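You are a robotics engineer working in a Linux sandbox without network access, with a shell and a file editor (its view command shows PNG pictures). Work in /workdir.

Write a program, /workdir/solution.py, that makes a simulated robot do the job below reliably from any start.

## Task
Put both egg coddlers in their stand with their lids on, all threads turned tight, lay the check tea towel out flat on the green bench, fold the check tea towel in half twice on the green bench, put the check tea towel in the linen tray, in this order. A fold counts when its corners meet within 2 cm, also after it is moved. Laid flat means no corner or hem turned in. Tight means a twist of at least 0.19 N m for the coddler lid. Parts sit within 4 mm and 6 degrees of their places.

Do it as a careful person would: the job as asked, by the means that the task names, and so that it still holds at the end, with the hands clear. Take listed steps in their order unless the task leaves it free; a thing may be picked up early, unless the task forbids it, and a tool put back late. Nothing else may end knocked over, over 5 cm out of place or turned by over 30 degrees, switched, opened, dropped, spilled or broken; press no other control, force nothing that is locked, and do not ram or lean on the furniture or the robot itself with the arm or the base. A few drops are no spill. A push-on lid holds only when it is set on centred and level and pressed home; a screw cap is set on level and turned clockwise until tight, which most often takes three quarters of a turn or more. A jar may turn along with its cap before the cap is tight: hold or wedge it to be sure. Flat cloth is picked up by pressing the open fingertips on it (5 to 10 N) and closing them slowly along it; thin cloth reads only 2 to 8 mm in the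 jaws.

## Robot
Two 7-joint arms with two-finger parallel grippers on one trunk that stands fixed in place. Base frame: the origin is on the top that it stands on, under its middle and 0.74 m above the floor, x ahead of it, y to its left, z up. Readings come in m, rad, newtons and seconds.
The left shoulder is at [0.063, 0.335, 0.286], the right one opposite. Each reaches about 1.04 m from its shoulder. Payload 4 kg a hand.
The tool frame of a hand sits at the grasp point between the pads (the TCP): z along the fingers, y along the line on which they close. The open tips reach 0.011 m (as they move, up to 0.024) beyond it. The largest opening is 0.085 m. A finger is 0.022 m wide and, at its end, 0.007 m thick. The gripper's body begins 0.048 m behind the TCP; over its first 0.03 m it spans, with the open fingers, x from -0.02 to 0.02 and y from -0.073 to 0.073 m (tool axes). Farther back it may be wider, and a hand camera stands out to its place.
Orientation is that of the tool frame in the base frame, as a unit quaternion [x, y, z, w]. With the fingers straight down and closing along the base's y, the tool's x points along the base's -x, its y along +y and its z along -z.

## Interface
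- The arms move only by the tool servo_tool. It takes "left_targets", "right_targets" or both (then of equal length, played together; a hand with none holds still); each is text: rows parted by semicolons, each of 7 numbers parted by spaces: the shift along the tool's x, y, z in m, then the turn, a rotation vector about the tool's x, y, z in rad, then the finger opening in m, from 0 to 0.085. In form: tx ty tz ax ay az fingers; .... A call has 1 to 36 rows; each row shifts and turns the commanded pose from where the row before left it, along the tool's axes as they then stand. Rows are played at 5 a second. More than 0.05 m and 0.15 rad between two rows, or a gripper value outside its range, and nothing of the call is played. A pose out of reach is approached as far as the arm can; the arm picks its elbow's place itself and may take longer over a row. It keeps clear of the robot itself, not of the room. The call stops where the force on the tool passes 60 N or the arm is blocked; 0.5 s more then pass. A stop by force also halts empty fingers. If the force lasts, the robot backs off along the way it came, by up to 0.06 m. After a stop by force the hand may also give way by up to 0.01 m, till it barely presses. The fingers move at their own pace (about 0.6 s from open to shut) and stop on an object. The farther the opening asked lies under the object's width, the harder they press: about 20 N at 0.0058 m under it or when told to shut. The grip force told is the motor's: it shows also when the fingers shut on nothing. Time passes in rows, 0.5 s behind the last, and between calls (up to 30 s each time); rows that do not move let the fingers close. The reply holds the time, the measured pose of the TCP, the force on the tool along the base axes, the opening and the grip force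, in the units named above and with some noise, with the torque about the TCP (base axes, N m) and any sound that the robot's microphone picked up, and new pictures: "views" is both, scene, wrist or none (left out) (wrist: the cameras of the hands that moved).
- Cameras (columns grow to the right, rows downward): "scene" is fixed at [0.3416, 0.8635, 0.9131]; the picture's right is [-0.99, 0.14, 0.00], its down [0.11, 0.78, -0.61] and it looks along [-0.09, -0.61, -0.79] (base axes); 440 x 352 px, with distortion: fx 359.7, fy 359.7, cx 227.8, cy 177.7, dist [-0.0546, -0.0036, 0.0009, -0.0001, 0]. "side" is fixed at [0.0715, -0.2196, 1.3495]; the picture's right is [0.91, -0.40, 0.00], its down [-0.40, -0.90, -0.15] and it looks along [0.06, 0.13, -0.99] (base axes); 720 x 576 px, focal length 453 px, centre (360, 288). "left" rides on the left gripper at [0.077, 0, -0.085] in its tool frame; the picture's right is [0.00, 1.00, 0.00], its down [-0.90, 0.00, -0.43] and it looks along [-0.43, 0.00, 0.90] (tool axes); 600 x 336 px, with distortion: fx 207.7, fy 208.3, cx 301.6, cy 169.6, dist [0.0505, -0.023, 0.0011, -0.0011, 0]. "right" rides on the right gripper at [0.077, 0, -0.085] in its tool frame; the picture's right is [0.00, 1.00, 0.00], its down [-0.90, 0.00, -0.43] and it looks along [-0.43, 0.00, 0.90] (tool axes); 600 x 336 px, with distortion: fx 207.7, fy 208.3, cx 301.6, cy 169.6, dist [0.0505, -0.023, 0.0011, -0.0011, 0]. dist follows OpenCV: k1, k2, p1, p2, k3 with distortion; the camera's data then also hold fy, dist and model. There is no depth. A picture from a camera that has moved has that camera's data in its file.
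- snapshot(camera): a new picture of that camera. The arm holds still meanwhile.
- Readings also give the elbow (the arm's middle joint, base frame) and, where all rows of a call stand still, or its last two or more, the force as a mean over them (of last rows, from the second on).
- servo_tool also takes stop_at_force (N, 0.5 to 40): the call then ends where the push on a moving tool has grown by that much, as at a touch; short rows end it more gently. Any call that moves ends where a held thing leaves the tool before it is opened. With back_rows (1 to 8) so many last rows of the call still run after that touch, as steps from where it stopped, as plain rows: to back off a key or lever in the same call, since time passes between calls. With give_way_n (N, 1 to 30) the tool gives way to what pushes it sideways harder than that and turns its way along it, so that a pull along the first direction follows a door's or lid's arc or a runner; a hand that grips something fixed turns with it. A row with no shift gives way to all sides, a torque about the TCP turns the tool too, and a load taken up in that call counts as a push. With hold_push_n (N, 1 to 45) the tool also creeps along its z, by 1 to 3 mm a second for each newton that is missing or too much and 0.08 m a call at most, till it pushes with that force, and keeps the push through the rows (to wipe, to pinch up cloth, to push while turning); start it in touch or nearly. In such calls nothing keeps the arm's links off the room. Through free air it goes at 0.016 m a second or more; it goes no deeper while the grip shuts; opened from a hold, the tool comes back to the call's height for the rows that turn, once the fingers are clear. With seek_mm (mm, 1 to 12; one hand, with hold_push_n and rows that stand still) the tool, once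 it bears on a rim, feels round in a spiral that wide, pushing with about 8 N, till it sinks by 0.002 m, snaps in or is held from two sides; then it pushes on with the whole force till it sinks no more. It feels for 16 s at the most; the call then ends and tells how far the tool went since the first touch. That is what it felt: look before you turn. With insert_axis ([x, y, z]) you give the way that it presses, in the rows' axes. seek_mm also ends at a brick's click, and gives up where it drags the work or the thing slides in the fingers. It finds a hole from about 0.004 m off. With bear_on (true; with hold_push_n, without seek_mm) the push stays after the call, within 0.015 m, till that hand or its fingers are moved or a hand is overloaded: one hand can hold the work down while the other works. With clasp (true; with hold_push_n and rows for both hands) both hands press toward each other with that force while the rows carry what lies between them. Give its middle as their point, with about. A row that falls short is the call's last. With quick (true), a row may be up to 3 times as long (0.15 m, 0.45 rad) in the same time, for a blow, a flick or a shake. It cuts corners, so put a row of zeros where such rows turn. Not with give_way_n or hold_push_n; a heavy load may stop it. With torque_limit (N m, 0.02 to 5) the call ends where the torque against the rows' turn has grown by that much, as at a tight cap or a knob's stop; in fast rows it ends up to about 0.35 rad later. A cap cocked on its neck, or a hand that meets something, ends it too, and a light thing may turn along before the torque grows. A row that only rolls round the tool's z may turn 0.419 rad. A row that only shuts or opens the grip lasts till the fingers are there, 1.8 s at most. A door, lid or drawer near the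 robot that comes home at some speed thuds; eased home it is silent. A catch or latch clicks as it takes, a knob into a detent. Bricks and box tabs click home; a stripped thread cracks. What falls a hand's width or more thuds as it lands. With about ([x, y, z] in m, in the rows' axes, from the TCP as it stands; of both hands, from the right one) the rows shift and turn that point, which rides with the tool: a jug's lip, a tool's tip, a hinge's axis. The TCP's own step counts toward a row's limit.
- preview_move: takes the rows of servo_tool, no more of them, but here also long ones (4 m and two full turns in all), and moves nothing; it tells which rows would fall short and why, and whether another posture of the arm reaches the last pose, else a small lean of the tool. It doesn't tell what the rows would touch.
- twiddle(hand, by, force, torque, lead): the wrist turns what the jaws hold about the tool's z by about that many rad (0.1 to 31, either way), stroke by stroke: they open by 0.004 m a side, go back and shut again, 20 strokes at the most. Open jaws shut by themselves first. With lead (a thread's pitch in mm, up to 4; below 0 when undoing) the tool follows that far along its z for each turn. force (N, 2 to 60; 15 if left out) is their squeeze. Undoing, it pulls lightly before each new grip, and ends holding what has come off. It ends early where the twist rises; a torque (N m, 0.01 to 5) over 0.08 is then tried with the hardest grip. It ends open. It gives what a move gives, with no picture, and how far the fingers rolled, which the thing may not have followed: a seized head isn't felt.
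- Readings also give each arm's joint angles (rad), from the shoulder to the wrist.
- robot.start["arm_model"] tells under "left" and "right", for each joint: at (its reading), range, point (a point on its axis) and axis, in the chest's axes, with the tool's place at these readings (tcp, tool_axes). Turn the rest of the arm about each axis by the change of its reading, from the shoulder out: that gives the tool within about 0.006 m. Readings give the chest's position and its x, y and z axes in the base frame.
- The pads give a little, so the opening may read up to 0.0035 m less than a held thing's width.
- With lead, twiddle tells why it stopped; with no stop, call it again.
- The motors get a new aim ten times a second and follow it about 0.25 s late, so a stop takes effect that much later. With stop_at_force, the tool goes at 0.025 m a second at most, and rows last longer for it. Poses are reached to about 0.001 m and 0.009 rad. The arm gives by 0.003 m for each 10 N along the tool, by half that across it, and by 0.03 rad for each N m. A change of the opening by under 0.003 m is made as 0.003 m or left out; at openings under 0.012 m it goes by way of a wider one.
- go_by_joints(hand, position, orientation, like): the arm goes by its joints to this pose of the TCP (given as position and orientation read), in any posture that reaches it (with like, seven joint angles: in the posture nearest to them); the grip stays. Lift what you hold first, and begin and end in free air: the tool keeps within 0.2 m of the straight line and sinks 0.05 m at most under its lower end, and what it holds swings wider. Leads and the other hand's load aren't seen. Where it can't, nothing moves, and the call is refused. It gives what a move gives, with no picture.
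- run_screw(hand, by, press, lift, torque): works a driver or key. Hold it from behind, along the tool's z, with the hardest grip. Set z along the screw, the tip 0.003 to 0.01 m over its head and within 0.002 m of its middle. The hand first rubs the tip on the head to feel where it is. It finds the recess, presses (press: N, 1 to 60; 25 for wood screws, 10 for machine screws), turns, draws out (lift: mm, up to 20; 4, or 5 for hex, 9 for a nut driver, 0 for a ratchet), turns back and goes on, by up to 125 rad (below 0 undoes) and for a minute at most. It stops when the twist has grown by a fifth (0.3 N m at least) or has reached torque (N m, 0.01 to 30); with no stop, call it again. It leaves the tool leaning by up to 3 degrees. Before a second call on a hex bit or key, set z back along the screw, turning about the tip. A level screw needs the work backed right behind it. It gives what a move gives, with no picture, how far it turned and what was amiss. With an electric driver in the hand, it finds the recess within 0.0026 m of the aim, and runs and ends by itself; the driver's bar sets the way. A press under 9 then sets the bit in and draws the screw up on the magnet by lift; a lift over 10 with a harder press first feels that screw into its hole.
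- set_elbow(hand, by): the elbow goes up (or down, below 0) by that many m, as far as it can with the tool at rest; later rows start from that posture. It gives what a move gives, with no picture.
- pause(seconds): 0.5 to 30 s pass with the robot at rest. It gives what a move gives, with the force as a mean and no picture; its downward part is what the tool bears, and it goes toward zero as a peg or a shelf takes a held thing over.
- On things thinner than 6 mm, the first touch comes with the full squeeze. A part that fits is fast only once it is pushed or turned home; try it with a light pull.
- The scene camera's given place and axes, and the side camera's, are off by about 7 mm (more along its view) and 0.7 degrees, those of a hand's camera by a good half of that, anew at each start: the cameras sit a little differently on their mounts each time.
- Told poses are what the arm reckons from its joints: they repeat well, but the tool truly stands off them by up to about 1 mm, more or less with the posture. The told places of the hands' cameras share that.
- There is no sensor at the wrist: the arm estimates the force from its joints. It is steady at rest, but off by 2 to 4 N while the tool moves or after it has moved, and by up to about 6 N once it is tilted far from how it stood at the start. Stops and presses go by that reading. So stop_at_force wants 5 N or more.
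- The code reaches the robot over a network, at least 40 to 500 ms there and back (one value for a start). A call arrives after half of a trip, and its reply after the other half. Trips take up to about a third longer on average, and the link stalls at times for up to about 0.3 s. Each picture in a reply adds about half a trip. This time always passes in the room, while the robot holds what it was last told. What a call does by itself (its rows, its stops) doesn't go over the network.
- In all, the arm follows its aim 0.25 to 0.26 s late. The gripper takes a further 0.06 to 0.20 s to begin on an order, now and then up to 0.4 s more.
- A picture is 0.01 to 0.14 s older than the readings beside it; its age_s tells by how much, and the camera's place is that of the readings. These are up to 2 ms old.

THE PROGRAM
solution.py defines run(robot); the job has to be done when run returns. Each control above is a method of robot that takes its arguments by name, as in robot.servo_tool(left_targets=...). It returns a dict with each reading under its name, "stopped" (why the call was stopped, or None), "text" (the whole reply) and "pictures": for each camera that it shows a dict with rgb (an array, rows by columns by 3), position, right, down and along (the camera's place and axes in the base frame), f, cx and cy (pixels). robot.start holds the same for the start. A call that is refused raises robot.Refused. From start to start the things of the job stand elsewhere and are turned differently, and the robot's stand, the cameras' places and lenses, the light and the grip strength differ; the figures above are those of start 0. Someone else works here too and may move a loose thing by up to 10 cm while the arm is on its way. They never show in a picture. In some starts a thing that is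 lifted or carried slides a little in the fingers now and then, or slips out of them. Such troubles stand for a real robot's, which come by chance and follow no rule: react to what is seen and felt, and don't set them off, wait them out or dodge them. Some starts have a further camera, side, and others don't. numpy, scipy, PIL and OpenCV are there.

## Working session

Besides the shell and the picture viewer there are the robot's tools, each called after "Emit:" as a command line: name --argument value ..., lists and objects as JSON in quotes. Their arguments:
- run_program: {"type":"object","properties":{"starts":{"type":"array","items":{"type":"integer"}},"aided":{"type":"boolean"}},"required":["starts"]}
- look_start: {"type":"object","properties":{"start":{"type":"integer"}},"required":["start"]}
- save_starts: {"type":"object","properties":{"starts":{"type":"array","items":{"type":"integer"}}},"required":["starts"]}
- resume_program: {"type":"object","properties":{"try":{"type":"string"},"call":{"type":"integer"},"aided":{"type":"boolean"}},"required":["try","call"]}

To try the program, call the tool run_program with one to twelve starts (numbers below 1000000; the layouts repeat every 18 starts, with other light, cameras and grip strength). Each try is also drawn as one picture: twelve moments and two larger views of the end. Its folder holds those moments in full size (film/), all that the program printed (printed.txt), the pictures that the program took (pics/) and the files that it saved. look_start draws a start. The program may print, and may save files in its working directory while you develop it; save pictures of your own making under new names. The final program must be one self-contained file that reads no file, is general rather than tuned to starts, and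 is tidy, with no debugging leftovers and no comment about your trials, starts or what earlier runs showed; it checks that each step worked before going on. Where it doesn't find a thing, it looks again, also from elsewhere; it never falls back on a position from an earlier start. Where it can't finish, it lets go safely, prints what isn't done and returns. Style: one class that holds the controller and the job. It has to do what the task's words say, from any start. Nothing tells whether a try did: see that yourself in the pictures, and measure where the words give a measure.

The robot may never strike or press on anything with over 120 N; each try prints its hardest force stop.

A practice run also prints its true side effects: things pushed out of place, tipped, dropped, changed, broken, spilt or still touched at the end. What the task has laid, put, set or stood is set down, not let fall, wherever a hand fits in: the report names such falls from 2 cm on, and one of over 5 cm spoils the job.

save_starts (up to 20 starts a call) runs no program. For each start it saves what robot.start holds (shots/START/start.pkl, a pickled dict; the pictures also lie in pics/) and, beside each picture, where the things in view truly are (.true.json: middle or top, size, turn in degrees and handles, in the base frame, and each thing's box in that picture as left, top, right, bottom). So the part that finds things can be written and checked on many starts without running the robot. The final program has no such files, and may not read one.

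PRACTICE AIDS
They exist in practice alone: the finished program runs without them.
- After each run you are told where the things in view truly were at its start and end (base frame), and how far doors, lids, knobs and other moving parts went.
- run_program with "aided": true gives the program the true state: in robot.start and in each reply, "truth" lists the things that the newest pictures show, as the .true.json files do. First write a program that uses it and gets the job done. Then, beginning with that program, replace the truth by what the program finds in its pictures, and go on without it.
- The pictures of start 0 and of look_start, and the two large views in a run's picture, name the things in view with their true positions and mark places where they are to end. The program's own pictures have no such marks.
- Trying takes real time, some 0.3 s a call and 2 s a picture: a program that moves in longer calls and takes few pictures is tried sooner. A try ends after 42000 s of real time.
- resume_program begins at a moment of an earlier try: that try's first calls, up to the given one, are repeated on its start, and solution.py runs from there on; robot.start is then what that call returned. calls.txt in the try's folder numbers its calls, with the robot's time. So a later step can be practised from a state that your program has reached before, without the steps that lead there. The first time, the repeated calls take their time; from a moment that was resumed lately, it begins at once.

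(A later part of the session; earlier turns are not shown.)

Emit:
run_program --starts '[324,326,328,329,330,332,333,334,337,338,339,340]' --aided true

```text
start 324: the program ran to its end; ended at 661 s after 246 calls; force stops 0; side effects: none; picture: runs/043_start324/film.png
truly, at the start (base frame, m): coddler stand middle [0.172, 0.228, 0.01], turned -160.0 degrees; egg coddler middle [0.439, 0.31, 0.029], turned 176.0 degrees; egg coddler middle [0.455, 0.396, 0.029], turned 30.0 degrees; coddler lid middle [0.254, 0.41, 0.018], turned -158.0 degrees; coddler lid middle [0.309, 0.297, 0.018], turned 40.0 degrees; check tea towel middle [0.302, -0.044, 0.018], its own corners [[0.331, 0.069, 0.003], [0.247, 0.047, 0.001], [0.262, 0.001, 0.034], [0.377, -0.112, 0.001]], 24% lying open; green bench top [0.235, -0.05, 0.0], turned 90.0 degrees; dry tray top [0.339, -0.406, 0.006], turned 116.0 degrees
truly, at the end (base frame, m): coddler stand middle [0.173, 0.23, 0.01], turned -160.0 degrees; egg coddler middle [0.439, 0.31, 0.029], turned 176.0 degrees; egg coddler middle [0.455, 0.396, 0.029], turned 30.0 degrees; coddler lid middle [0.254, 0.41, 0.018], turned -158.0 degrees; coddler lid middle [0.309, 0.297, 0.018], turned 40.0 degrees; check tea towel middle [0.386, 0.004, 0.001], its own corners [[0.229, 0.217, 0.001], [0.539, 0.222, 0.001], [0.543, -0.213, 0.001], [0.228, -0.212, 0.003]], 100% lying open; green bench top [0.235, -0.05, 0.0], turned 90.0 degrees; dry tray top [0.339, -0.406, 0.006], turned 116.0 degrees; linen tray middle [0.339, -0.406, 0.015], turned 116.0 degrees

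start 326: the program ran to its end; ended at 650 s after 240 calls; force stops 0; side effects: none; picture: runs/043_start326/film.png
truly, at the start (base frame, m): coddler stand middle [0.307, 0.481, 0.01], turned -20.0 degrees; egg coddler middle [0.391, 0.266, 0.029], turned -140.0 degrees; egg coddler middle [0.18, 0.189, 0.029], turned 110.0 degrees; coddler lid middle [0.157, 0.433, 0.018], turned 180.0 degrees; coddler lid middle [0.469, 0.365, 0.018], turned -25.0 degrees; check tea towel middle [0.323, 0.003, 0.02], its own corners [[0.321, 0.119, 0.005], [0.256, 0.06, 0.001], [0.232, -0.005, 0.001], [0.424, -0.074, 0.001]], 23% lying open; green bench top [0.185, 0.0, 0.0], turned 90.0 degrees; dry tray top [0.289, -0.333, 0.006], turned 91.0 degrees
truly, at the end (base frame, m): coddler stand middle [0.307, 0.481, 0.01], turned -20.0 degrees; egg coddler middle [0.391, 0.266, 0.029], turned -140.0 degrees; egg coddler middle [0.18, 0.189, 0.029], turned 110.0 degrees; coddler lid middle [0.157, 0.433, 0.018], turned 180.0 degrees; coddler lid middle [0.469, 0.365, 0.018], turned -25.0 degrees; check tea towel middle [0.346, -0.017, 0.001], its own corners [[0.186, 0.137, 0.009], [0.189, -0.175, 0.004], [0.552, -0.173, -0.013], [0.557, 0.142, -0.009]], 92% lying open; green bench top [0.185, 0.0, 0.0], turned 90.0 degrees; dry tray top [0.374, -0.459, 0.006], turned 91.0 degrees; linen tray middle [0.374, -0.459, 0.015], turned 91.0 degrees

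start 328: the program ran to its end; ended at 705 s after 261 calls; force stops 0; side effects: none; picture: runs/043_start328/film.png
truly, at the start (base frame, m): coddler stand middle [0.195, 0.207, 0.01], turned -172.0 degrees; egg coddler middle [0.18, 0.351, 0.029], turned 177.0 degrees; egg coddler middle [0.37, 0.184, 0.029], turned -168.0 degrees; coddler lid middle [0.342, 0.434, 0.018], turned -128.0 degrees; coddler lid middle [0.432, 0.357, 0.018], turned -94.0 degrees; check tea towel middle [0.278, -0.114, 0.018], its own corners [[0.336, -0.007, 0.002], [0.25, 0.0, 0.001], [0.272, -0.075, 0.041], [0.369, -0.23, 0.001]], 26% lying open; green bench top [0.185, -0.05, 0.0], turned 90.0 degrees; dry tray top [0.335, -0.413, 0.006], turned 78.0 degrees
truly, at the end (base frame, m): coddler stand middle [0.195, 0.207, 0.01], turned -172.0 degrees; egg coddler middle [0.18, 0.351, 0.029], turned 177.0 degrees; egg coddler middle [0.37, 0.184, 0.029], turned -168.0 degrees; coddler lid middle [0.342, 0.434, 0.018], turned -128.0 degrees; coddler lid middle [0.432, 0.357, 0.018], turned -94.0 degrees; check tea towel middle [0.3, -0.106, 0.002], its own corners [[0.125, -0.304, 0.016], [0.427, -0.334, 0.001], [0.472, 0.099, 0.001], [0.165, 0.117, 0.001]], 97% lying open; green bench top [0.185, -0.05, 0.0], turned 90.0 degrees; dry tray top [0.381, -0.496, 0.006], turned 87.0 degrees; linen tray middle [0.381, -0.496, 0.015], turned 87.0 degrees

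start 329: the program ran to its end; ended at 689 s after 258 calls; force stops 0; side effects: none; picture: runs/043_start329/film.png
truly, at the start (base frame, m): coddler stand middle [0.173, 0.091, 0.01], turned -104.0 degrees; egg coddler middle [0.389, 0.238, 0.029], turned 61.0 degrees; egg coddler middle [0.228, 0.263, 0.029], turned 68.0 degrees; coddler lid middle [0.454, 0.36, 0.018], turned 57.0 degrees; coddler lid middle [0.311, 0.5, 0.018], turned -93.0 degrees; check tea towel middle [0.309, -0.007, 0.02], its own corners [[0.371, 0.093, 0.003], [0.292, 0.107, 0.001], [0.278, 0.037, 0.049], [0.388, -0.133, 0.001]], 26% lying open; green bench top [0.235, 0.0, 0.0], turned 90.0 degrees; dry tray top [0.399, -0.305, 0.006], turned 78.0 degrees; linen tray middle [0.399, -0.305, 0.015], turned 78.0 degrees
truly, at the end (base frame, m): coddler stand middle [0.173, 0.091, 0.01], turned -104.0 degrees; egg coddler middle [0.388, 0.239, 0.029], turned 58.0 degrees; egg coddler middle [0.228, 0.263, 0.029], turned 68.0 degrees; coddler lid middle [0.505, 0.385, 0.018], turned 59.0 degrees; coddler lid middle [0.311, 0.5, 0.018], turned -93.0 degrees; check tea towel middle [0.412, 0.036, 0.003], its own corners [[0.365, 0.201, 0.001], [0.578, 0.182, 0.001], [0.561, -0.172, 0.001], [0.254, -0.164, 0.003]], 82% lying open; green bench top [0.235, 0.0, 0.0], turned 90.0 degrees; dry tray top [0.437, -0.404, 0.006], turned 90.0 degrees; linen tray middle [0.437, -0.404, 0.015], turned 90.0 degrees

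start 330: the program ran to its end; ended at 717 s after 291 calls; force stops 0; side effects: none; picture: runs/043_start330/film.png
truly, at the start (base frame, m): coddler stand middle [0.388, 0.156, 0.01], turned -58.0 degrees; egg coddler middle [0.222, 0.311, 0.029], turned -88.0 degrees; egg coddler middle [0.329, 0.336, 0.029], turned 21.0 degrees; coddler lid middle [0.442, 0.28, 0.018], turned -55.0 degrees; coddler lid middle [0.448, 0.433, 0.018], turned -32.0 degrees; check tea towel middle [0.382, -0.102, 0.018], its own corners [[0.45, -0.004, 0.01], [0.367, 0.015, 0.001], [0.339, -0.024, 0.001], [0.396, -0.266, 0.001]], 27% lying open; green bench top [0.235, -0.05, 0.0], turned 90.0 degrees; dry tray top [0.391, -0.386, 0.006], turned 62.0 degrees
truly, at the end (base frame, m): coddler stand middle [0.389, 0.157, 0.01], turned -59.0 degrees; egg coddler middle [0.222, 0.311, 0.029], turned -88.0 degrees; egg coddler middle [0.329, 0.336, 0.029], turned 21.0 degrees; coddler lid middle [0.442, 0.28, 0.018], turned -55.0 degrees; coddler lid middle [0.448, 0.433, 0.018], turned -32.0 degrees; check tea towel middle [0.345, -0.114, 0.008], its own corners [[0.43, 0.022, 0.001], [0.212, 0.056, 0.001], [0.208, -0.158, 0.008], [0.498, -0.208, 0.005]], 47% lying open; green bench top [0.235, -0.05, 0.0], turned 90.0 degrees; dry tray top [0.427, -0.524, 0.006], turned 90.0 degrees; linen tray middle [0.427, -0.524, 0.015], turned 90.0 degrees

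start 332: the program ran to its end; ended at 667 s after 258 calls; force stops 0; side effects: none; picture: runs/043_start332/film.png
truly, at the start (base frame, m): coddler stand middle [0.251, 0.275, 0.01], turned -127.0 degrees; egg coddler middle [0.326, 0.482, 0.029], turned 47.0 degrees; egg coddler middle [0.178, 0.399, 0.029], turned -104.0 degrees; coddler lid middle [0.496, 0.233, 0.018], turned -57.0 degrees; coddler lid middle [0.399, 0.378, 0.018], turned 52.0 degrees; check tea towel middle [0.371, 0.056, 0.017], its own corners [[0.386, 0.178, 0.003], [0.307, 0.142, 0.001], [0.237, 0.003, 0.003], [0.506, -0.045, 0.001]], 31% lying open; green bench top [0.235, 0.05, 0.0], turned 90.0 degrees; dry tray top [0.313, -0.266, 0.006], turned 75.0 degrees; linen tray middle [0.313, -0.266, 0.015], turned 75.0 degrees
truly, at the end (base frame, m): coddler stand middle [0.251, 0.275, 0.01], turned -127.0 degrees; egg coddler middle [0.326, 0.482, 0.029], turned 47.0 degrees; egg coddler middle [0.178, 0.399, 0.029], turned -104.0 degrees; coddler lid middle [0.496, 0.233, 0.018], turned -57.0 degrees; coddler lid middle [0.399, 0.378, 0.018], turned 52.0 degrees; check tea towel middle [0.383, -0.037, 0.002], its own corners [[0.288, 0.176, 0.013], [0.534, 0.181, 0.001], [0.535, -0.252, 0.001], [0.281, -0.245, 0.003]], 88% lying open; green bench top [0.235, 0.05, 0.0], turned 90.0 degrees; dry tray top [0.427, -0.419, 0.006], turned 90.0 degrees; linen tray middle [0.427, -0.419, 0.015], turned 90.0 degrees

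start 333: the program ran to its end; ended at 719 s after 275 calls; force stops 0; side effects: none; picture: runs/043_start333/film.png
truly, at the start (base frame, m): coddler stand middle [0.445, 0.294, 0.01], turned -162.0 degrees; egg coddler middle [0.21, 0.293, 0.029], turned 111.0 degrees; egg coddler middle [0.315, 0.312, 0.029], turned -66.0 degrees; coddler lid middle [0.388, 0.481, 0.018], turned -75.0 degrees; coddler lid middle [0.205, 0.513, 0.018], turned -36.0 degrees; check tea towel middle [0.325, 0.011, 0.02], its own corners [[0.392, 0.099, 0.005], [0.311, 0.126, 0.001], [0.293, 0.044, 0.052], [0.392, -0.085, 0.001]], 25% lying open; green bench top [0.235, 0.0, 0.0], turned 90.0 degrees; dry tray top [0.378, -0.295, 0.006], turned 89.0 degrees; linen tray middle [0.378, -0.295, 0.015], turned 89.0 degrees
truly, at the end (base frame, m): coddler stand middle [0.445, 0.294, 0.01], turned -162.0 degrees; egg coddler middle [0.21, 0.293, 0.029], turned 111.0 degrees; egg coddler middle [0.315, 0.312, 0.029], turned -66.0 degrees; coddler lid middle [0.388, 0.481, 0.018], turned -75.0 degrees; coddler lid middle [0.205, 0.513, 0.018], turned -36.0 degrees; check tea towel middle [0.371, -0.034, 0.002], its own corners [[0.268, 0.189, 0.001], [0.537, 0.168, 0.001], [0.505, -0.261, 0.001], [0.229, -0.196, 0.02]], 87% lying open; green bench top [0.235, 0.0, 0.0], turned 90.0 degrees; dry tray top [0.427, -0.402, 0.006], turned 89.0 degrees; linen tray middle [0.427, -0.402, 0.015], turned 89.0 degrees

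start 334: the program ran to its end; ended at 659 s after 231 calls; force stops 0; side effects: none; picture: runs/043_start334/film.png
truly, at the start (base frame, m): coddler stand middle [0.149, 0.109, 0.01], turned -48.0 degrees; egg coddler middle [0.376, 0.311, 0.029], turned 159.0 degrees; egg coddler middle [0.23, 0.337, 0.029], turned -177.0 degrees; coddler lid middle [0.349, 0.192, 0.018], turned -161.0 degrees; coddler lid middle [0.398, 0.428, 0.018], turned 79.0 degrees; check tea towel middle [0.309, -0.013, 0.017], its own corners [[0.391, 0.074, 0.005], [0.307, 0.096, 0.001], [0.277, 0.044, 0.022], [0.369, -0.128, 0.001]], 27% lying open; green bench top [0.235, -0.05, 0.0], turned 90.0 degrees; dry tray top [0.301, -0.405, 0.006], turned 110.0 degrees; linen tray middle [0.301, -0.405, 0.015], turned 110.0 degrees
truly, at the end (base frame, m): coddler stand middle [0.149, 0.109, 0.01], turned -48.0 degrees; egg coddler middle [0.376, 0.311, 0.029], turned 159.0 degrees; egg coddler middle [0.23, 0.337, 0.029], turned -177.0 degrees; coddler lid middle [0.35, 0.192, 0.018], turned -160.0 degrees; coddler lid middle [0.398, 0.428, 0.018], turned 79.0 degrees; check tea towel middle [0.359, -0.109, 0.002], its own corners [[0.202, -0.319, 0.008], [0.514, -0.321, 0.002], [0.513, 0.109, 0.003], [0.228, 0.081, 0.032]], 96% lying open; green bench top [0.235, -0.05, 0.0], turned 90.0 degrees; dry tray top [0.428, -0.459, 0.006], turned 90.0 degrees; linen tray middle [0.428, -0.459, 0.015], turned 90.0 degrees

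start 337: the program ran to its end; ended at 669 s after 229 calls; force stops 0; side effects: none; picture: runs/043_start337/film.png
truly, at the start (base frame, m): coddler stand middle [0.338, 0.19, 0.01], turned 159.0 degrees; egg coddler middle [0.204, 0.492, 0.029], turned 26.0 degrees; egg coddler middle [0.203, 0.406, 0.029], turned 88.0 degrees; coddler lid middle [0.386, 0.402, 0.018], turned -138.0 degrees; coddler lid middle [0.176, 0.218, 0.018], turned -93.0 degrees; check tea towel middle [0.339, -0.028, 0.019], its own corners [[0.393, 0.067, 0.006], [0.308, 0.068, 0.001], [0.338, -0.05, 0.066], [0.446, -0.109, 0.004]], 25% lying open; green bench top [0.235, 0.0, 0.0], turned 90.0 degrees; dry tray top [0.347, -0.326, 0.006], turned 75.0 degrees; linen tray middle [0.347, -0.326, 0.015], turned 75.0 degrees
truly, at the end (base frame, m): coddler stand middle [0.338, 0.19, 0.01], turned 159.0 degrees; egg coddler middle [0.204, 0.492, 0.029], turned 26.0 degrees; egg coddler middle [0.203, 0.406, 0.029], turned 88.0 degrees; coddler lid middle [0.386, 0.402, 0.018], turned -138.0 degrees; coddler lid middle [0.176, 0.218, 0.018], turned -93.0 degrees; check tea towel middle [0.491, -0.117, -0.007], its own corners [[0.596, -0.332, -0.064], [0.351, -0.32, 0.025], [0.34, 0.101, 0.003], [0.592, 0.093, -0.064]], 81% lying open; green bench top [0.235, 0.0, 0.0], turned 90.0 degrees; dry tray top [0.422, -0.499, 0.006], turned 90.0 degrees; linen tray middle [0.422, -0.499, 0.015], turned 90.0 degrees

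start 338: the program ran to its end; ended at 663 s after 277 calls; force stops 0; side effects: none; picture: runs/043_start338/film.png
truly, at the start (base frame, m): coddler stand middle [0.335, 0.437, 0.01], turned 76.0 degrees; egg coddler middle [0.257, 0.552, 0.029], turned 33.0 degrees; egg coddler middle [-0.009, 0.559, 0.029], turned -120.0 degrees; coddler lid middle [0.352, 0.695, 0.018], turned 175.0 degrees; coddler lid middle [0.083, 0.68, 0.018], turned 138.0 degrees; check tea towel middle [0.232, 0.213, 0.021], its own corners [[0.304, 0.303, 0.003], [0.213, 0.316, 0.001], [0.193, 0.248, 0.053], [0.327, 0.124, 0.002]], 25% lying open; green bench top [0.135, 0.2, 0.0], turned 90.0 degrees; dry tray top [0.244, -0.099, 0.006], turned 83.0 degrees; linen tray middle [0.244, -0.099, 0.015], turned 83.0 degrees
truly, at the end (base frame, m): coddler stand middle [0.335, 0.437, 0.01], turned 76.0 degrees; egg coddler middle [0.257, 0.552, 0.029], turned 33.0 degrees; egg coddler middle [-0.009, 0.559, 0.029], turned -120.0 degrees; coddler lid middle [0.352, 0.695, 0.018], turned 175.0 degrees; coddler lid middle [0.083, 0.68, 0.018], turned 138.0 degrees; check tea towel middle [0.286, 0.033, 0.001], its own corners [[0.13, 0.241, 0.001], [0.442, 0.253, 0.001], [0.446, -0.18, 0.001], [0.135, -0.187, 0.001]], 96% lying open; green bench top [0.135, 0.2, 0.0], turned 90.0 degrees; dry tray top [0.324, -0.325, 0.006], turned 87.0 degrees; linen tray middle [0.324, -0.325, 0.015], turned 87.0 degrees
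Trying again: the hands were held up.

start 339: the program ran to its end; ended at 708 s after 279 calls; force stops 0; side effects: none; picture: runs/043_start339/film.png
truly, at the start (base frame, m): coddler stand middle [0.201, 0.205, 0.01], turned -16.0 degrees; egg coddler middle [0.208, 0.376, 0.029], turned -99.0 degrees; egg coddler middle [0.284, 0.479, 0.029], turned -91.0 degrees; coddler lid middle [0.332, 0.342, 0.018], turned -147.0 degrees; coddler lid middle [0.381, 0.459, 0.018], turned 8.0 degrees; check tea towel middle [0.324, -0.034, 0.02], its own corners [[0.315, 0.077, 0.012], [0.246, 0.032, 0.001], [0.254, -0.006, 0.001], [0.437, -0.108, 0.001]], 23% lying open; green bench top [0.235, 0.0, 0.0], turned 90.0 degrees; dry tray top [0.287, -0.413, 0.006], turned 97.0 degrees
truly, at the end (base frame, m): coddler stand middle [0.201, 0.205, 0.01], turned -16.0 degrees; egg coddler middle [0.208, 0.376, 0.029], turned -99.0 degrees; egg coddler middle [0.284, 0.479, 0.029], turned -91.0 degrees; coddler lid middle [0.332, 0.342, 0.018], turned -147.0 degrees; coddler lid middle [0.381, 0.459, 0.018], turned 8.0 degrees; check tea towel middle [0.374, -0.066, 0.003], its own corners [[0.222, 0.125, 0.001], [0.524, 0.15, 0.001], [0.515, -0.274, 0.001], [0.226, -0.248, 0.028]], 84% lying open; green bench top [0.235, 0.0, 0.0], turned 90.0 degrees; dry tray top [0.431, -0.444, 0.006], turned 90.0 degrees; linen tray middle [0.431, -0.444, 0.015], turned 90.0 degrees

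start 340: the program ran to its end; ended at 647 s after 206 calls; force stops 1, the hardest at 60 N; side effects: none; picture: runs/043_start340/film.png
truly, at the start (base frame, m): coddler stand middle [0.036, 0.636, 0.01], turned 49.0 degrees; egg coddler middle [0.408, 0.57, 0.029], turned 75.0 degrees; egg coddler middle [0.185, 0.419, 0.029], turned -87.0 degrees; coddler lid middle [0.262, 0.625, 0.018], turned -167.0 degrees; coddler lid middle [0.358, 0.682, 0.018], turned 110.0 degrees; check tea towel middle [0.259, 0.111, 0.019], its own corners [[0.323, 0.209, 0.006], [0.238, 0.219, 0.001], [0.253, 0.127, 0.056], [0.334, -0.029, 0.001]], 27% lying open; green bench top [0.135, 0.2, 0.0], turned 90.0 degrees; dry tray top [0.294, -0.182, 0.006], turned 97.0 degrees; linen tray middle [0.294, -0.182, 0.015], turned 97.0 degrees
truly, at the end (base frame, m): coddler stand middle [0.036, 0.636, 0.01], turned 49.0 degrees; egg coddler middle [0.408, 0.57, 0.029], turned 75.0 degrees; egg coddler middle [0.185, 0.419, 0.029], turned -87.0 degrees; coddler lid middle [0.262, 0.625, 0.018], turned -167.0 degrees; coddler lid middle [0.358, 0.682, 0.018], turned 110.0 degrees; check tea towel middle [0.257, 0.099, 0.005], its own corners [[0.074, -0.065, 0.001], [0.38, -0.129, 0.001], [0.398, 0.301, 0.001], [0.151, 0.269, 0.001]], 82% lying open; green bench top [0.135, 0.2, 0.0], turned 90.0 degrees; dry tray top [0.325, -0.314, 0.006], turned 90.0 degrees; linen tray middle [0.325, -0.314, 0.015], turned 90.0 degrees
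```

```bash
cd /workdir; python3 dev/b1.py 043 | sed -e 's/flipped/F/g' -e 's/p[0-9]* 0\.[1-6][0-9]* ([^)]*) //g'; for s in 338 340; do echo == $s; grep -B5 -A1 "stopped: .*\(blocked\|60\)\|PRINT" runs/043_start$s/log.txt | cut -c1-210 | head -14; done
```

```text
324 BRUSH 0.001 shake | F38c2 | F23c1 | p20 0.74 (-12,-148,12,-146 s11) in29c0 | p22 0.85 (-20,-36,-30,-36 s16) brush10 | p24 0.9 (-14,-26,-6,-38 s15) brush8 | p26 0.92 (-12,-53,-6,-2 s13) brush9 | p28 0.94 (-13,-49,0,1 s15) brush9 | p30 0.92 (-12,-49,-1,0 s15) F39c1 in42c1 | p32 0.98 (-10,-3,-5,-1 s6) brush3
326 BRUSH 0.001 shake | away41c2 | away41c2 | p24 0.8 (-97,-1,-94,-4 s9) drag | p26 0.99 (2,3,0,0 s8) FLAT F30c2 | p28 0.89 (38,-114,38,-115 s4) in35c1 | p30 0.96 (-7,5,0,-20 s13) brush8 | p32 0.98 (-4,6,-4,-9 s10) brush4 | p34 0.97 (-5,5,-2,-8 s11) away42c2 | p36 0.82 (-86,-1,-96,-1 s7) drag | p38 1.0 (0,6,-1,-2 s9) FLAT F43c2 | p40 0.9 (-32,6,-38,3 s6) brush5 | p42 0.89 (-31,1,-36,0 s7) away42c2 | p44 0.83 (-88,-2,-91,7 s7) drag | p46 1.0 (2,4,-1,-3 s7) FLAT F31c2 F30c2
328 BRUSH 0.001 shake | F36c2 | p21 0.95 (4,1,-2,-38 s10) brush8 | p23 0.88 (-12,-51,-6,-36 s34) F39c1 in30c2 | p25 0.91 (62,-118,34,-112 s15) in37c1 | p27 0.99 (-10,-3,-4,2 s8) brush3 | p29 1.0 (-5,-1,-5,1 s7) FLAT F42c2 | p31 0.88 (-32,2,-38,-14 s16) brush6 | p33 0.99 (-1,2,2,-8 s7) FLAT F31c2 F30c2 | shake | F27c1 | p39 0.85 (32,-112,108,-130 s10) in36c1 | p41 0.89 (1,-28,-20,-34 s22) brush8
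329 BRUSH 0.001 shake | shake | F27c1 | p24 0.73 (-8,-119,-5,-120 s9) in30c1 | p26 0.78 (-24,-26,-38,-68 s35) brush9 | p28 0.86 (-14,-6,-55,-11 s30) brush4 | p30 0.8 (-33,6,-31,-64 s42) away42c2 | p32 0.77 (-85,-10,-89,-2 s7) drag | p34 1.0 (8,-1,2,0 s8) FLAT shake | p36 0.97 (-16,-12,-18,3 s13) drag | p38 1.0 (12,-1,1,-2 s16) brush3 | p40 1.0 (8,1,3,0 s15) in42c2 | p42 0.97 (-11,0,-8,-2 s9) brush4 | p44 0.8 (-26,-75,-51,-4 s29) F34c2 in25c1 | p46 0.77 (-4,-121,10,-119 s11) in32c0
330 BRUSH 0.001 shake | shake | F27c1 | p24 0.82 (90,-149,62,-146 s7) away40c2 | p26 0.77 (-96,-15,-90,6 s14) drag | p28 0.99 (-2,1,4,-5 s8) FLAT F42c2 | p30 0.9 (-32,0,-31,0 s10) brush6 | p32 0.71 (-33,-48,-9,-81 s54) F37c1 | p34 0.89 (-35,-2,-31,-10 s8) brush6 | p36 0.94 (-2,0,-8,-38 s13) brush8 | p38 0.96 (-1,0,-8,-32 s14) away42c2 | p40 0.78 (-98,-9,-90,-1 s6) drag | p42 1.0 (-2,1,0,-2 s8) FLAT F31c2 | p44 0.93 (86,-117,88,-115 s7) in39c2 | p46 0.9 (-6,-31,-15,-32 s8) brush9
332 BRUSH 0.001 shake | shake | shake | F19c0 shake | shake | shake | shake | shake | in38c1 | in41c1 | in42c2 | p40 0.83 (-73,-10,-20,-3 s12) drag | p42 0.85 (-60,-9,-26,1 s12) brush6 | p44 0.97 (-6,-4,0,-10 s16) brush3 | p46 0.97 (-6,-3,0,-10 s16) F41c1
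333 BRUSH 0.0002 shake | in25c1 | p22 0.94 (95,-108,98,-143 s13) in40c1 | p24 0.99 (-7,-4,-5,3 s9) brush4 | p26 0.98 (-2,-3,0,-3 s7) FLAT F42c2 | p28 0.98 (-11,-7,-4,3 s9) drag | p30 0.98 (-4,-4,-2,-2 s8) FLAT F30c2 | p32 0.93 (87,-117,87,-123 s7) away40c2 in39c2 | p34 0.96 (2,4,-9,-25 s13) brush7 | p36 0.98 (-2,-7,-2,0 s6) FLAT F42c2 | p38 0.84 (-55,2,-45,-7 s10) brush6 | p40 0.99 (-1,-2,-3,-5 s7) FLAT F30c2 | p42 0.94 (88,-115,86,-122 s7) in39c2 | p44 0.84 (-30,-33,-30,-37 s13) brush9
334 BRUSH 0.001 shake | F32c1 | shake | shake | F20c1 | p28 0.84 (34,-124,32,-120 s19) in34c1 | shake | F25c1 | p34 0.81 (33,-116,24,-142 s13) in34c1 | p36 0.79 (26,-133,24,-146 s16) in34c1 | p38 0.92 (-22,-18,-2,-20 s21) brush6 | p40 0.96 (-6,-4,-7,-5 s26) brush2
337 BRUSH 0.001 shake | in23c1 | p22 0.71 (80,-195,96,-190 s18) in40c1 | p24 0.97 (-6,1,-4,1 s13) brush4 | p26 0.98 (-4,0,-1,1 s10) away42c2 | p28 0.83 (-89,-6,-79,2 s10) drag | p30 1.0 (-2,2,2,-2 s8) FLAT F41c2 | p32 0.86 (-52,6,-37,-5 s11) brush6 | p34 0.89 (-31,-1,4,-32 s31) brush9 | p36 0.96 (-8,5,-4,-20 s13) brush6 | p38 0.96 (-7,3,-5,-17 s14) away42c2
338 BRUSH 0.0002 shake | away42c2 | p21 0.81 (-74,-11,-88,2 s12) drag | p23 1.0 (2,2,1,-2 s14) brush4 | p25 1.0 (1,2,1,2 s10) in31c2 | p27 0.8 (9,-119,10,-111 s16) in32c1 !!the hands were held | p29 0.87 (-40,3,-23,-8 s16) brush6 | p31 0.85 (-42,-11,-25,-14 s31) F39c1 | p33 0.91 (-31,-1,-31,6 s6) brush6 | p35 0.98 (-4,-1,0,-9 s48) brush3 | p37 0.98 (-4,-2,0,-8 s44) away43c2 | p39 0.78 (-98,-5,-93,1 s5) drag | p41 0.99 (1,3,3,-1 s15) brush4 | p43 0.99 (-3,-3,5,1 s14) F43c2 | p45 0.88 (-42,0,-34,2 s8) brush6
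339 BRUSH 0.001 shake | shake | away42c2 | away42c2 | p26 0.8 (-100,-11,-86,-6 s9) drag | p28 1.0 (0,-8,0,-3 s8) FLAT F41c2 | p30 0.9 (-35,-5,-36,-6 s8) brush6 | p32 0.93 (7,-28,-28,-13 s9) brush9 | p34 0.95 (6,-31,-22,-7 s13) brush9 | p36 0.95 (9,-29,-24,-8 s18) away40c2 | p38 0.79 (-95,-14,-91,-5 s9) drag | p40 1.0 (1,-8,1,-3 s6) FLAT F30c2 | p42 0.92 (72,-120,92,-122 s9) in39c2 | p44 0.83 (-41,-36,-24,-39 s27) brush9
340 BRUSH 0.0002 shake | in22c2 | in31c1 | p24 0.88 (-24,0,-3,-45 s35) brush7 | F20c1 | in26c2 | in24c1 | p32 0.73 (13,-151,14,-153 s9) in32c0 | p34 0.81 (-41,-4,-60,-18 s45) brush10
== 338
[120] 290s short [ 0.207  0.184  0.055 -1.566 -0.159 -0.085] 0.0019 F[ 3. -2.  2.] [ 0.187 -0.116  0.046  1.574 -0.04   0.   ] 0.0019 F[1. 2. 0.]
  [121] TEXT ['left hand out of reach, approached as far as the arm can: row 1']
  [122] TEXT ['left hand out of reach, approached as far as the arm can: row 1 (row 1: joint 1 at its end (1 is at the shoulder); short by 0.017 m and 0.035 rad)']
[122] 291s short [ 0.208  0.184  0.055 -1.566 -0.159 -0.085] 0.0019 F[ 1. -2. -1.] [ 0.188 -0.116  0.046  1.574 -0.038  0.001] 0.0019 F[1. 2. 1.]
  [123] TEXT ['left hand out of reach, approached as far as the arm can: row 1']
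PRINT Trying again: the hands were held up.
   unwind left
== 340
   sides [-0.0413 -0.0044 -0.0603 -0.018 ] stray 0.0454
[172] 530s pinned [0.223 0.143 0.026 1.05  0.001 0.053] 0.0125 F[ 0.  0. -0.] [0.388 0.05  0.026 1.049 0.009 0.004] 0.0120 F[-3. -3.  9.]
[173] 533s brushed 0.06 0.0 [0.113 0.198 0.06  1.051 0.245 0.296] 0.0125 F[ 1.  1. -1.] [ 0.386  0.048  0.046  1.047 -0.004 -0.002] 0.0120 F[-0. -1.  0.]
   unwind left
   unwind right
  [179] stopped: stopped in row 3 (left hand): the force on the tool passed its limit at 60 N (the readings are from after the 
[179] 564s pinned [ 0.377  0.123  0.025 -1.052  0.003 -0.001] 0.0125 F[1. 1. 0.] [ 0.212  0.03   0.029 -1.049 -0.003  0.001] 0.0120 F[ 0. -3. -1.]
```

```bash
cd /workdir; python3 dev/v5.py 043 330:30 330:32 329:42 329:44 328:21 328:23 339:30 339:32 324:22 324:24 324:26 324:28 329:34 329:38 338:23 338:41; grep -A3 "\[173\]" runs/043_start340/log.txt | cut -c1-400; sed -n 170,182p runs/043_start340/calls.txt | cut -c1-150
```

```text
[173] 533s brushed 0.06 0.0 [0.113 0.198 0.06  1.051 0.245 0.296] 0.0125 F[ 1.  1. -1.] [ 0.386  0.048  0.046  1.047 -0.004 -0.002] 0.0120 F[-0. -1.  0.]
   unwind left
   unwind right
  [179] stopped: stopped in row 3 (left hand): the force on the tool passed its limit at 60 N (the readings are from after the 
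170 527.3 s servo_tool
171 528.5 s set_elbow
172 530.2 s servo_tool
173 533.2 s servo_tool
174 538.4 s servo_tool
175 547.1 s go_by_joints
176 556.0 s go_by_joints
177 560.4 s servo_tool
178 562.2 s set_elbow
179 564.0 s servo_tool
180 566.9 s servo_tool
181 572.6 s servo_tool
182 574.9 s set_elbow
```

View /workdir/view/a.png

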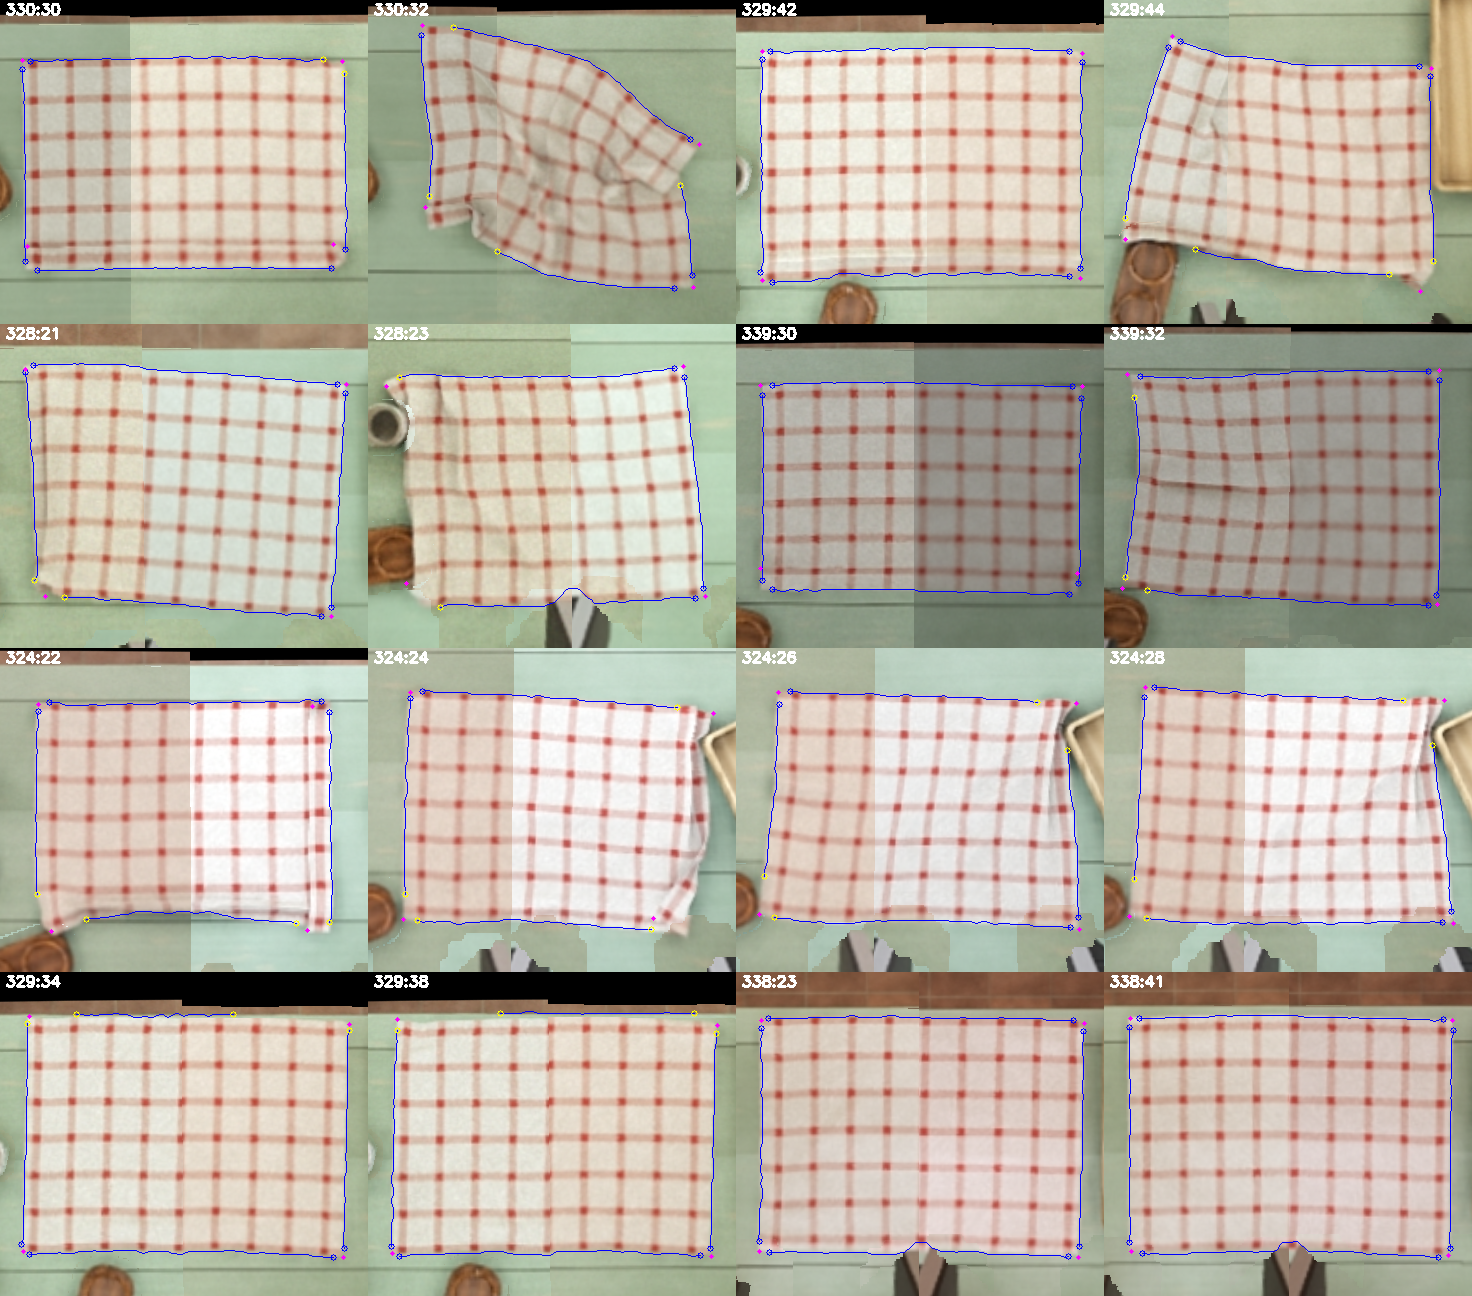

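```bash
cd /workdir; cat dev/v2.py | head -20; grep -n "def from_above" -A16 src/20_camera.py; grep -n "def look" -A62 src/20_camera.py | cut -c1-170; python3 dev/v5.py 040 1022:57 1022:61 1022:69 1022:73 1014:109 1014:113 1014:121 1014:125 1016:116 1016:120 1016:128 1016:132
```

```text
"""v2.py RUN start:pic ... : top-down sheet of the two pictures ending at pic, with true corners"""
import sys,pickle,os
exec(open('/workdir/solution.py').read().split('# ======================= DEV')[0])
class Rob: pass
def job(d):
    r=Rob(); r.start=pickle.load(open('/workdir/shots/0/start.pkl','rb')); j=Job(r); st=pickle.load(open(d+'/state.pkl','rb')); j.__dict__.update(st); j.things=list(j.settled); return j
def load(j,d,n): return j.develop(pickle.load(open(d+'/look%03d.pkl'%n,'rb')))
if __name__=='__main__':
  tiles=[]
  for a in sys.argv[2:]:
    s,n=a.split(':'); n=int(n); d='/workdir/runs/%s_start%s'%(sys.argv[1],s); j=job(d); P=[load(j,d,k) for k in (n-1,n)]
    c=np.array([t for t in P[1]['truth'] if t['name']=='check tea towel'][0]['own_corners']) if P[1]['truth'] else []
    j.map_towel(P); m=j.cloth.mean(0); cell=.0009; pl=grid(m[0]-.17,m[0]+.19,m[1]-.22,m[1]+.22,cell)
    V=[j.from_above(p,pl,.003,'rgb') for p in P]; w=np.array([norm(pl-p['position'][:2])-v[0] for p,v in zip(P,V)]).argmin(0)
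    im=np.where(w[...,None]==0,V[0][1],V[1][1]).copy(); px=lambda q:tuple(np.int32((q[:2]-pl[0,0])[::-1]/cell).tolist())
    for q in c: cv2.circle(im,px(q),3,(255,0,255),-1)
    o=j.outline(); stray=0; cv2.polylines(im,[np.int32([px(q) for q in o])],True,(0,0,255),1)
    for q in j.rim(): cv2.circle(im,px(q),1,(255,255,0),-1)
    im=im[::-1,::-1].copy(); cv2.putText(im,'%s %.0f'%(a,1000*stray),(5,18),0,.6,(255,255,255),2); tiles.append(im[:398,:486])
  while len(tiles)%3: tiles.append(0*tiles[0])
66:    def from_above(self, picture, places, z, *layers):
67-        """Whether each of a grid of places at height z is in view, and the named layers there."""
68-        pixels = self.project(picture, np.dstack([places, np.full(places.shape[:2], z)]))
69-        return [sample(picture["seen"], pixels) > 0.99] + [sample(picture[layer], pixels) for layer in layers]
70-
71-    def calibrate(self, pictures):
72-        """Find the error of a hand camera's mount from marks that several pictures show. False if they are few."""
73-        hand, cell, half, play = pictures[0]["hand"], 0.0015, 9, 12
74-        places = grid(0.1, 0.56, -0.4, 0.6, cell)
75-        views = [self.from_above(picture, places, 0.012, "light", "warm", "pale") for picture in pictures]
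76-        whole = [cv2.erode(np.uint8(view[0]), np.ones((2 * half + 7,) * 2)) for view in views]
77-        views = [np.dstack(view[1:]) for view in views]
78-        on_bench, tracks = self.inside_bench(places) > 0.02, []
79-        for first, view in enumerate(views):
80-            matt = cv2.dilate(np.uint8((view[..., 1] > 0.12) & (view[..., 2] > 0.17) & on_bench), np.ones((9, 9)))
81-            marks = cv2.goodFeaturesToTrack(view[..., 0].copy(), 60, 0.02, 7, mask=whole[first] & matt, blockSize=5)
82-            for column, row in np.int32([] if marks is None else marks[:, 0]):
3:    def look(self, hand):
4-        """A new picture from this hand's camera."""
5-        picture = dict(self.call("snapshot", camera=hand)["pictures"][hand])
6-        picture.update(hand=hand, gaps={side: self.gap(side) for side in HANDS},
7-                       angles={side: np.array([self.now[side + "_joint angles"]]) for side in HANDS})
8-        return self.develop(picture)
9-
10-    def develop(self, picture):
11-        """Add to a picture where the robot does not hide the view, and its colours against the bench's."""
12-        rgb = picture["rgb"].astype(np.float32)
13-        height, width = rgb.shape[:2]
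14-        origin, rays = self.rays(picture, grid(1.5, height, 1.5, width, 4)[..., ::-1])
15-        balls = [self.arm_balls(side, picture["angles"][side], picture["gaps"][side])[0] for side in HANDS]
16-        for x, y, radius, top in MAST + tuple((*self.base[side], 0.05, 0.3) for side in HANDS):
17-            balls.append([(x, y, z, radius + 0.006) for z in np.arange(0.02, min(top, 0.6), radius * 0.8)])
18-        balls = np.vstack(balls)
19-        offsets = balls[:, :3] - origin
20-        reach = norm(offsets) ** 2 - (balls[:, 3] + 0.003) ** 2
21-        hidden = (rays @ offsets[reach > 0.001].T > np.sqrt(reach[reach > 0.001])).any(-1)
22-        hidden = np.uint8(cv2.resize(np.float32(hidden), (width, height)) > 0.2)
23-        dark = np.uint8(cv2.blur(rgb.max(-1), (3, 3)) < 0.45 * np.percentile(rgb[..., 1], 75))
24-        hidden = cv2.dilate(hidden | dark & cv2.dilate(hidden, np.ones((41, 41))), np.ones((5, 5))) > 0
25-        level = np.log(cv2.GaussianBlur(rgb, (0, 0), 0.6) + 8)
26-        tint = level[..., ::2] - level[..., 1:2]
27-        clear = tint[~hidden][::5]
28-        green = np.median(clear[clear @ (0.6, 0.4) < np.percentile(clear @ (0.6, 0.4), 12)], axis=0)
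29-        for _ in range(3):
30-            green = np.median(clear[norm(clear - green) < 0.09], axis=0)
31-        tint -= green
32-        picture["glare"] = np.clip((np.median(rgb[~hidden & (norm(tint) < 0.09), 1]) - 225) / 30, 0, 0.5)
33-        pale, warm = tint @ np.float32([0.6, 0.8]), tint @ np.float32([0.8, -0.6])
34-        picture.update(seen=np.float32(~hidden), light=level[..., 1], pale=pale, warm=warm,
35-                       grey=np.clip(pale / 0.2, 0, 1) * np.clip((0.4 - warm) / 0.2, 0, 1),
36-                       brown=np.clip(warm / 0.7, 0, 1), tan=np.clip((warm - 0.5 * pale) / 0.3, 0, 1))
37-        return picture
38-
39-    def camera(self, picture):
40-        """The camera's place and axes, with the error of its mount taken out."""
41-        axes = np.array([picture["right"], picture["down"], picture["along"]]).T
42-        mount = self.mount[picture["hand"]]
43-        return picture["position"] + axes @ mount[:3], axes @ Rotation.from_rotvec(mount[3:]).as_matrix()
44-
45-    def project(self, picture, points):
46-        """Pixels of points in the base frame; far outside the picture for what it cannot show."""
47-        origin, axes = self.camera(picture)
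48-        local = (points - origin) @ axes
49-        x, y = np.moveaxis(local[..., :2] / np.maximum(local[..., 2:], 1e-3), -1, 0)
50-        k1, k2, p1, p2, k3 = picture.get("dist", [0] * 5)
51-        r2 = np.minimum(x * x + y * y, 2.8)
52-        bulge = 1 + r2 * (k1 + r2 * (k2 + r2 * k3))
53-        u = picture["cx"] + picture["f"] * (x * bulge + 2 * p1 * x * y + p2 * (r2 + 2 * x * x))
54-        v = picture["cy"] + picture.get("fy", picture["f"]) * (y * bulge + p1 * (r2 + 2 * y * y) + 2 * p2 * x * y)
55-        return np.clip(np.stack([u, v], -1), -FAR, FAR).astype(np.float32)
56-
57-    def rays(self, picture, pixels):
58-        """The camera's place, and the unit directions in which these pixels look."""
59-        lens = np.array([[picture["f"], 0, picture["cx"]], [0, picture.get("fy", picture["f"]), picture["cy"]],
60-                         [0, 0, 1]])
61-        flat = cv2.undistortPoints(np.float64(pixels).reshape(-1, 1, 2), lens, np.float64(picture.get("dist", [0] * 5)))
62-        origin, axes = self.camera(picture)
63-        rays = np.c_[flat[:, 0], np.ones(len(flat))] @ axes.T
64-        return origin, (rays / norm(rays)[:, None]).reshape(pixels.shape[:-1] + (3,))
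65-
```

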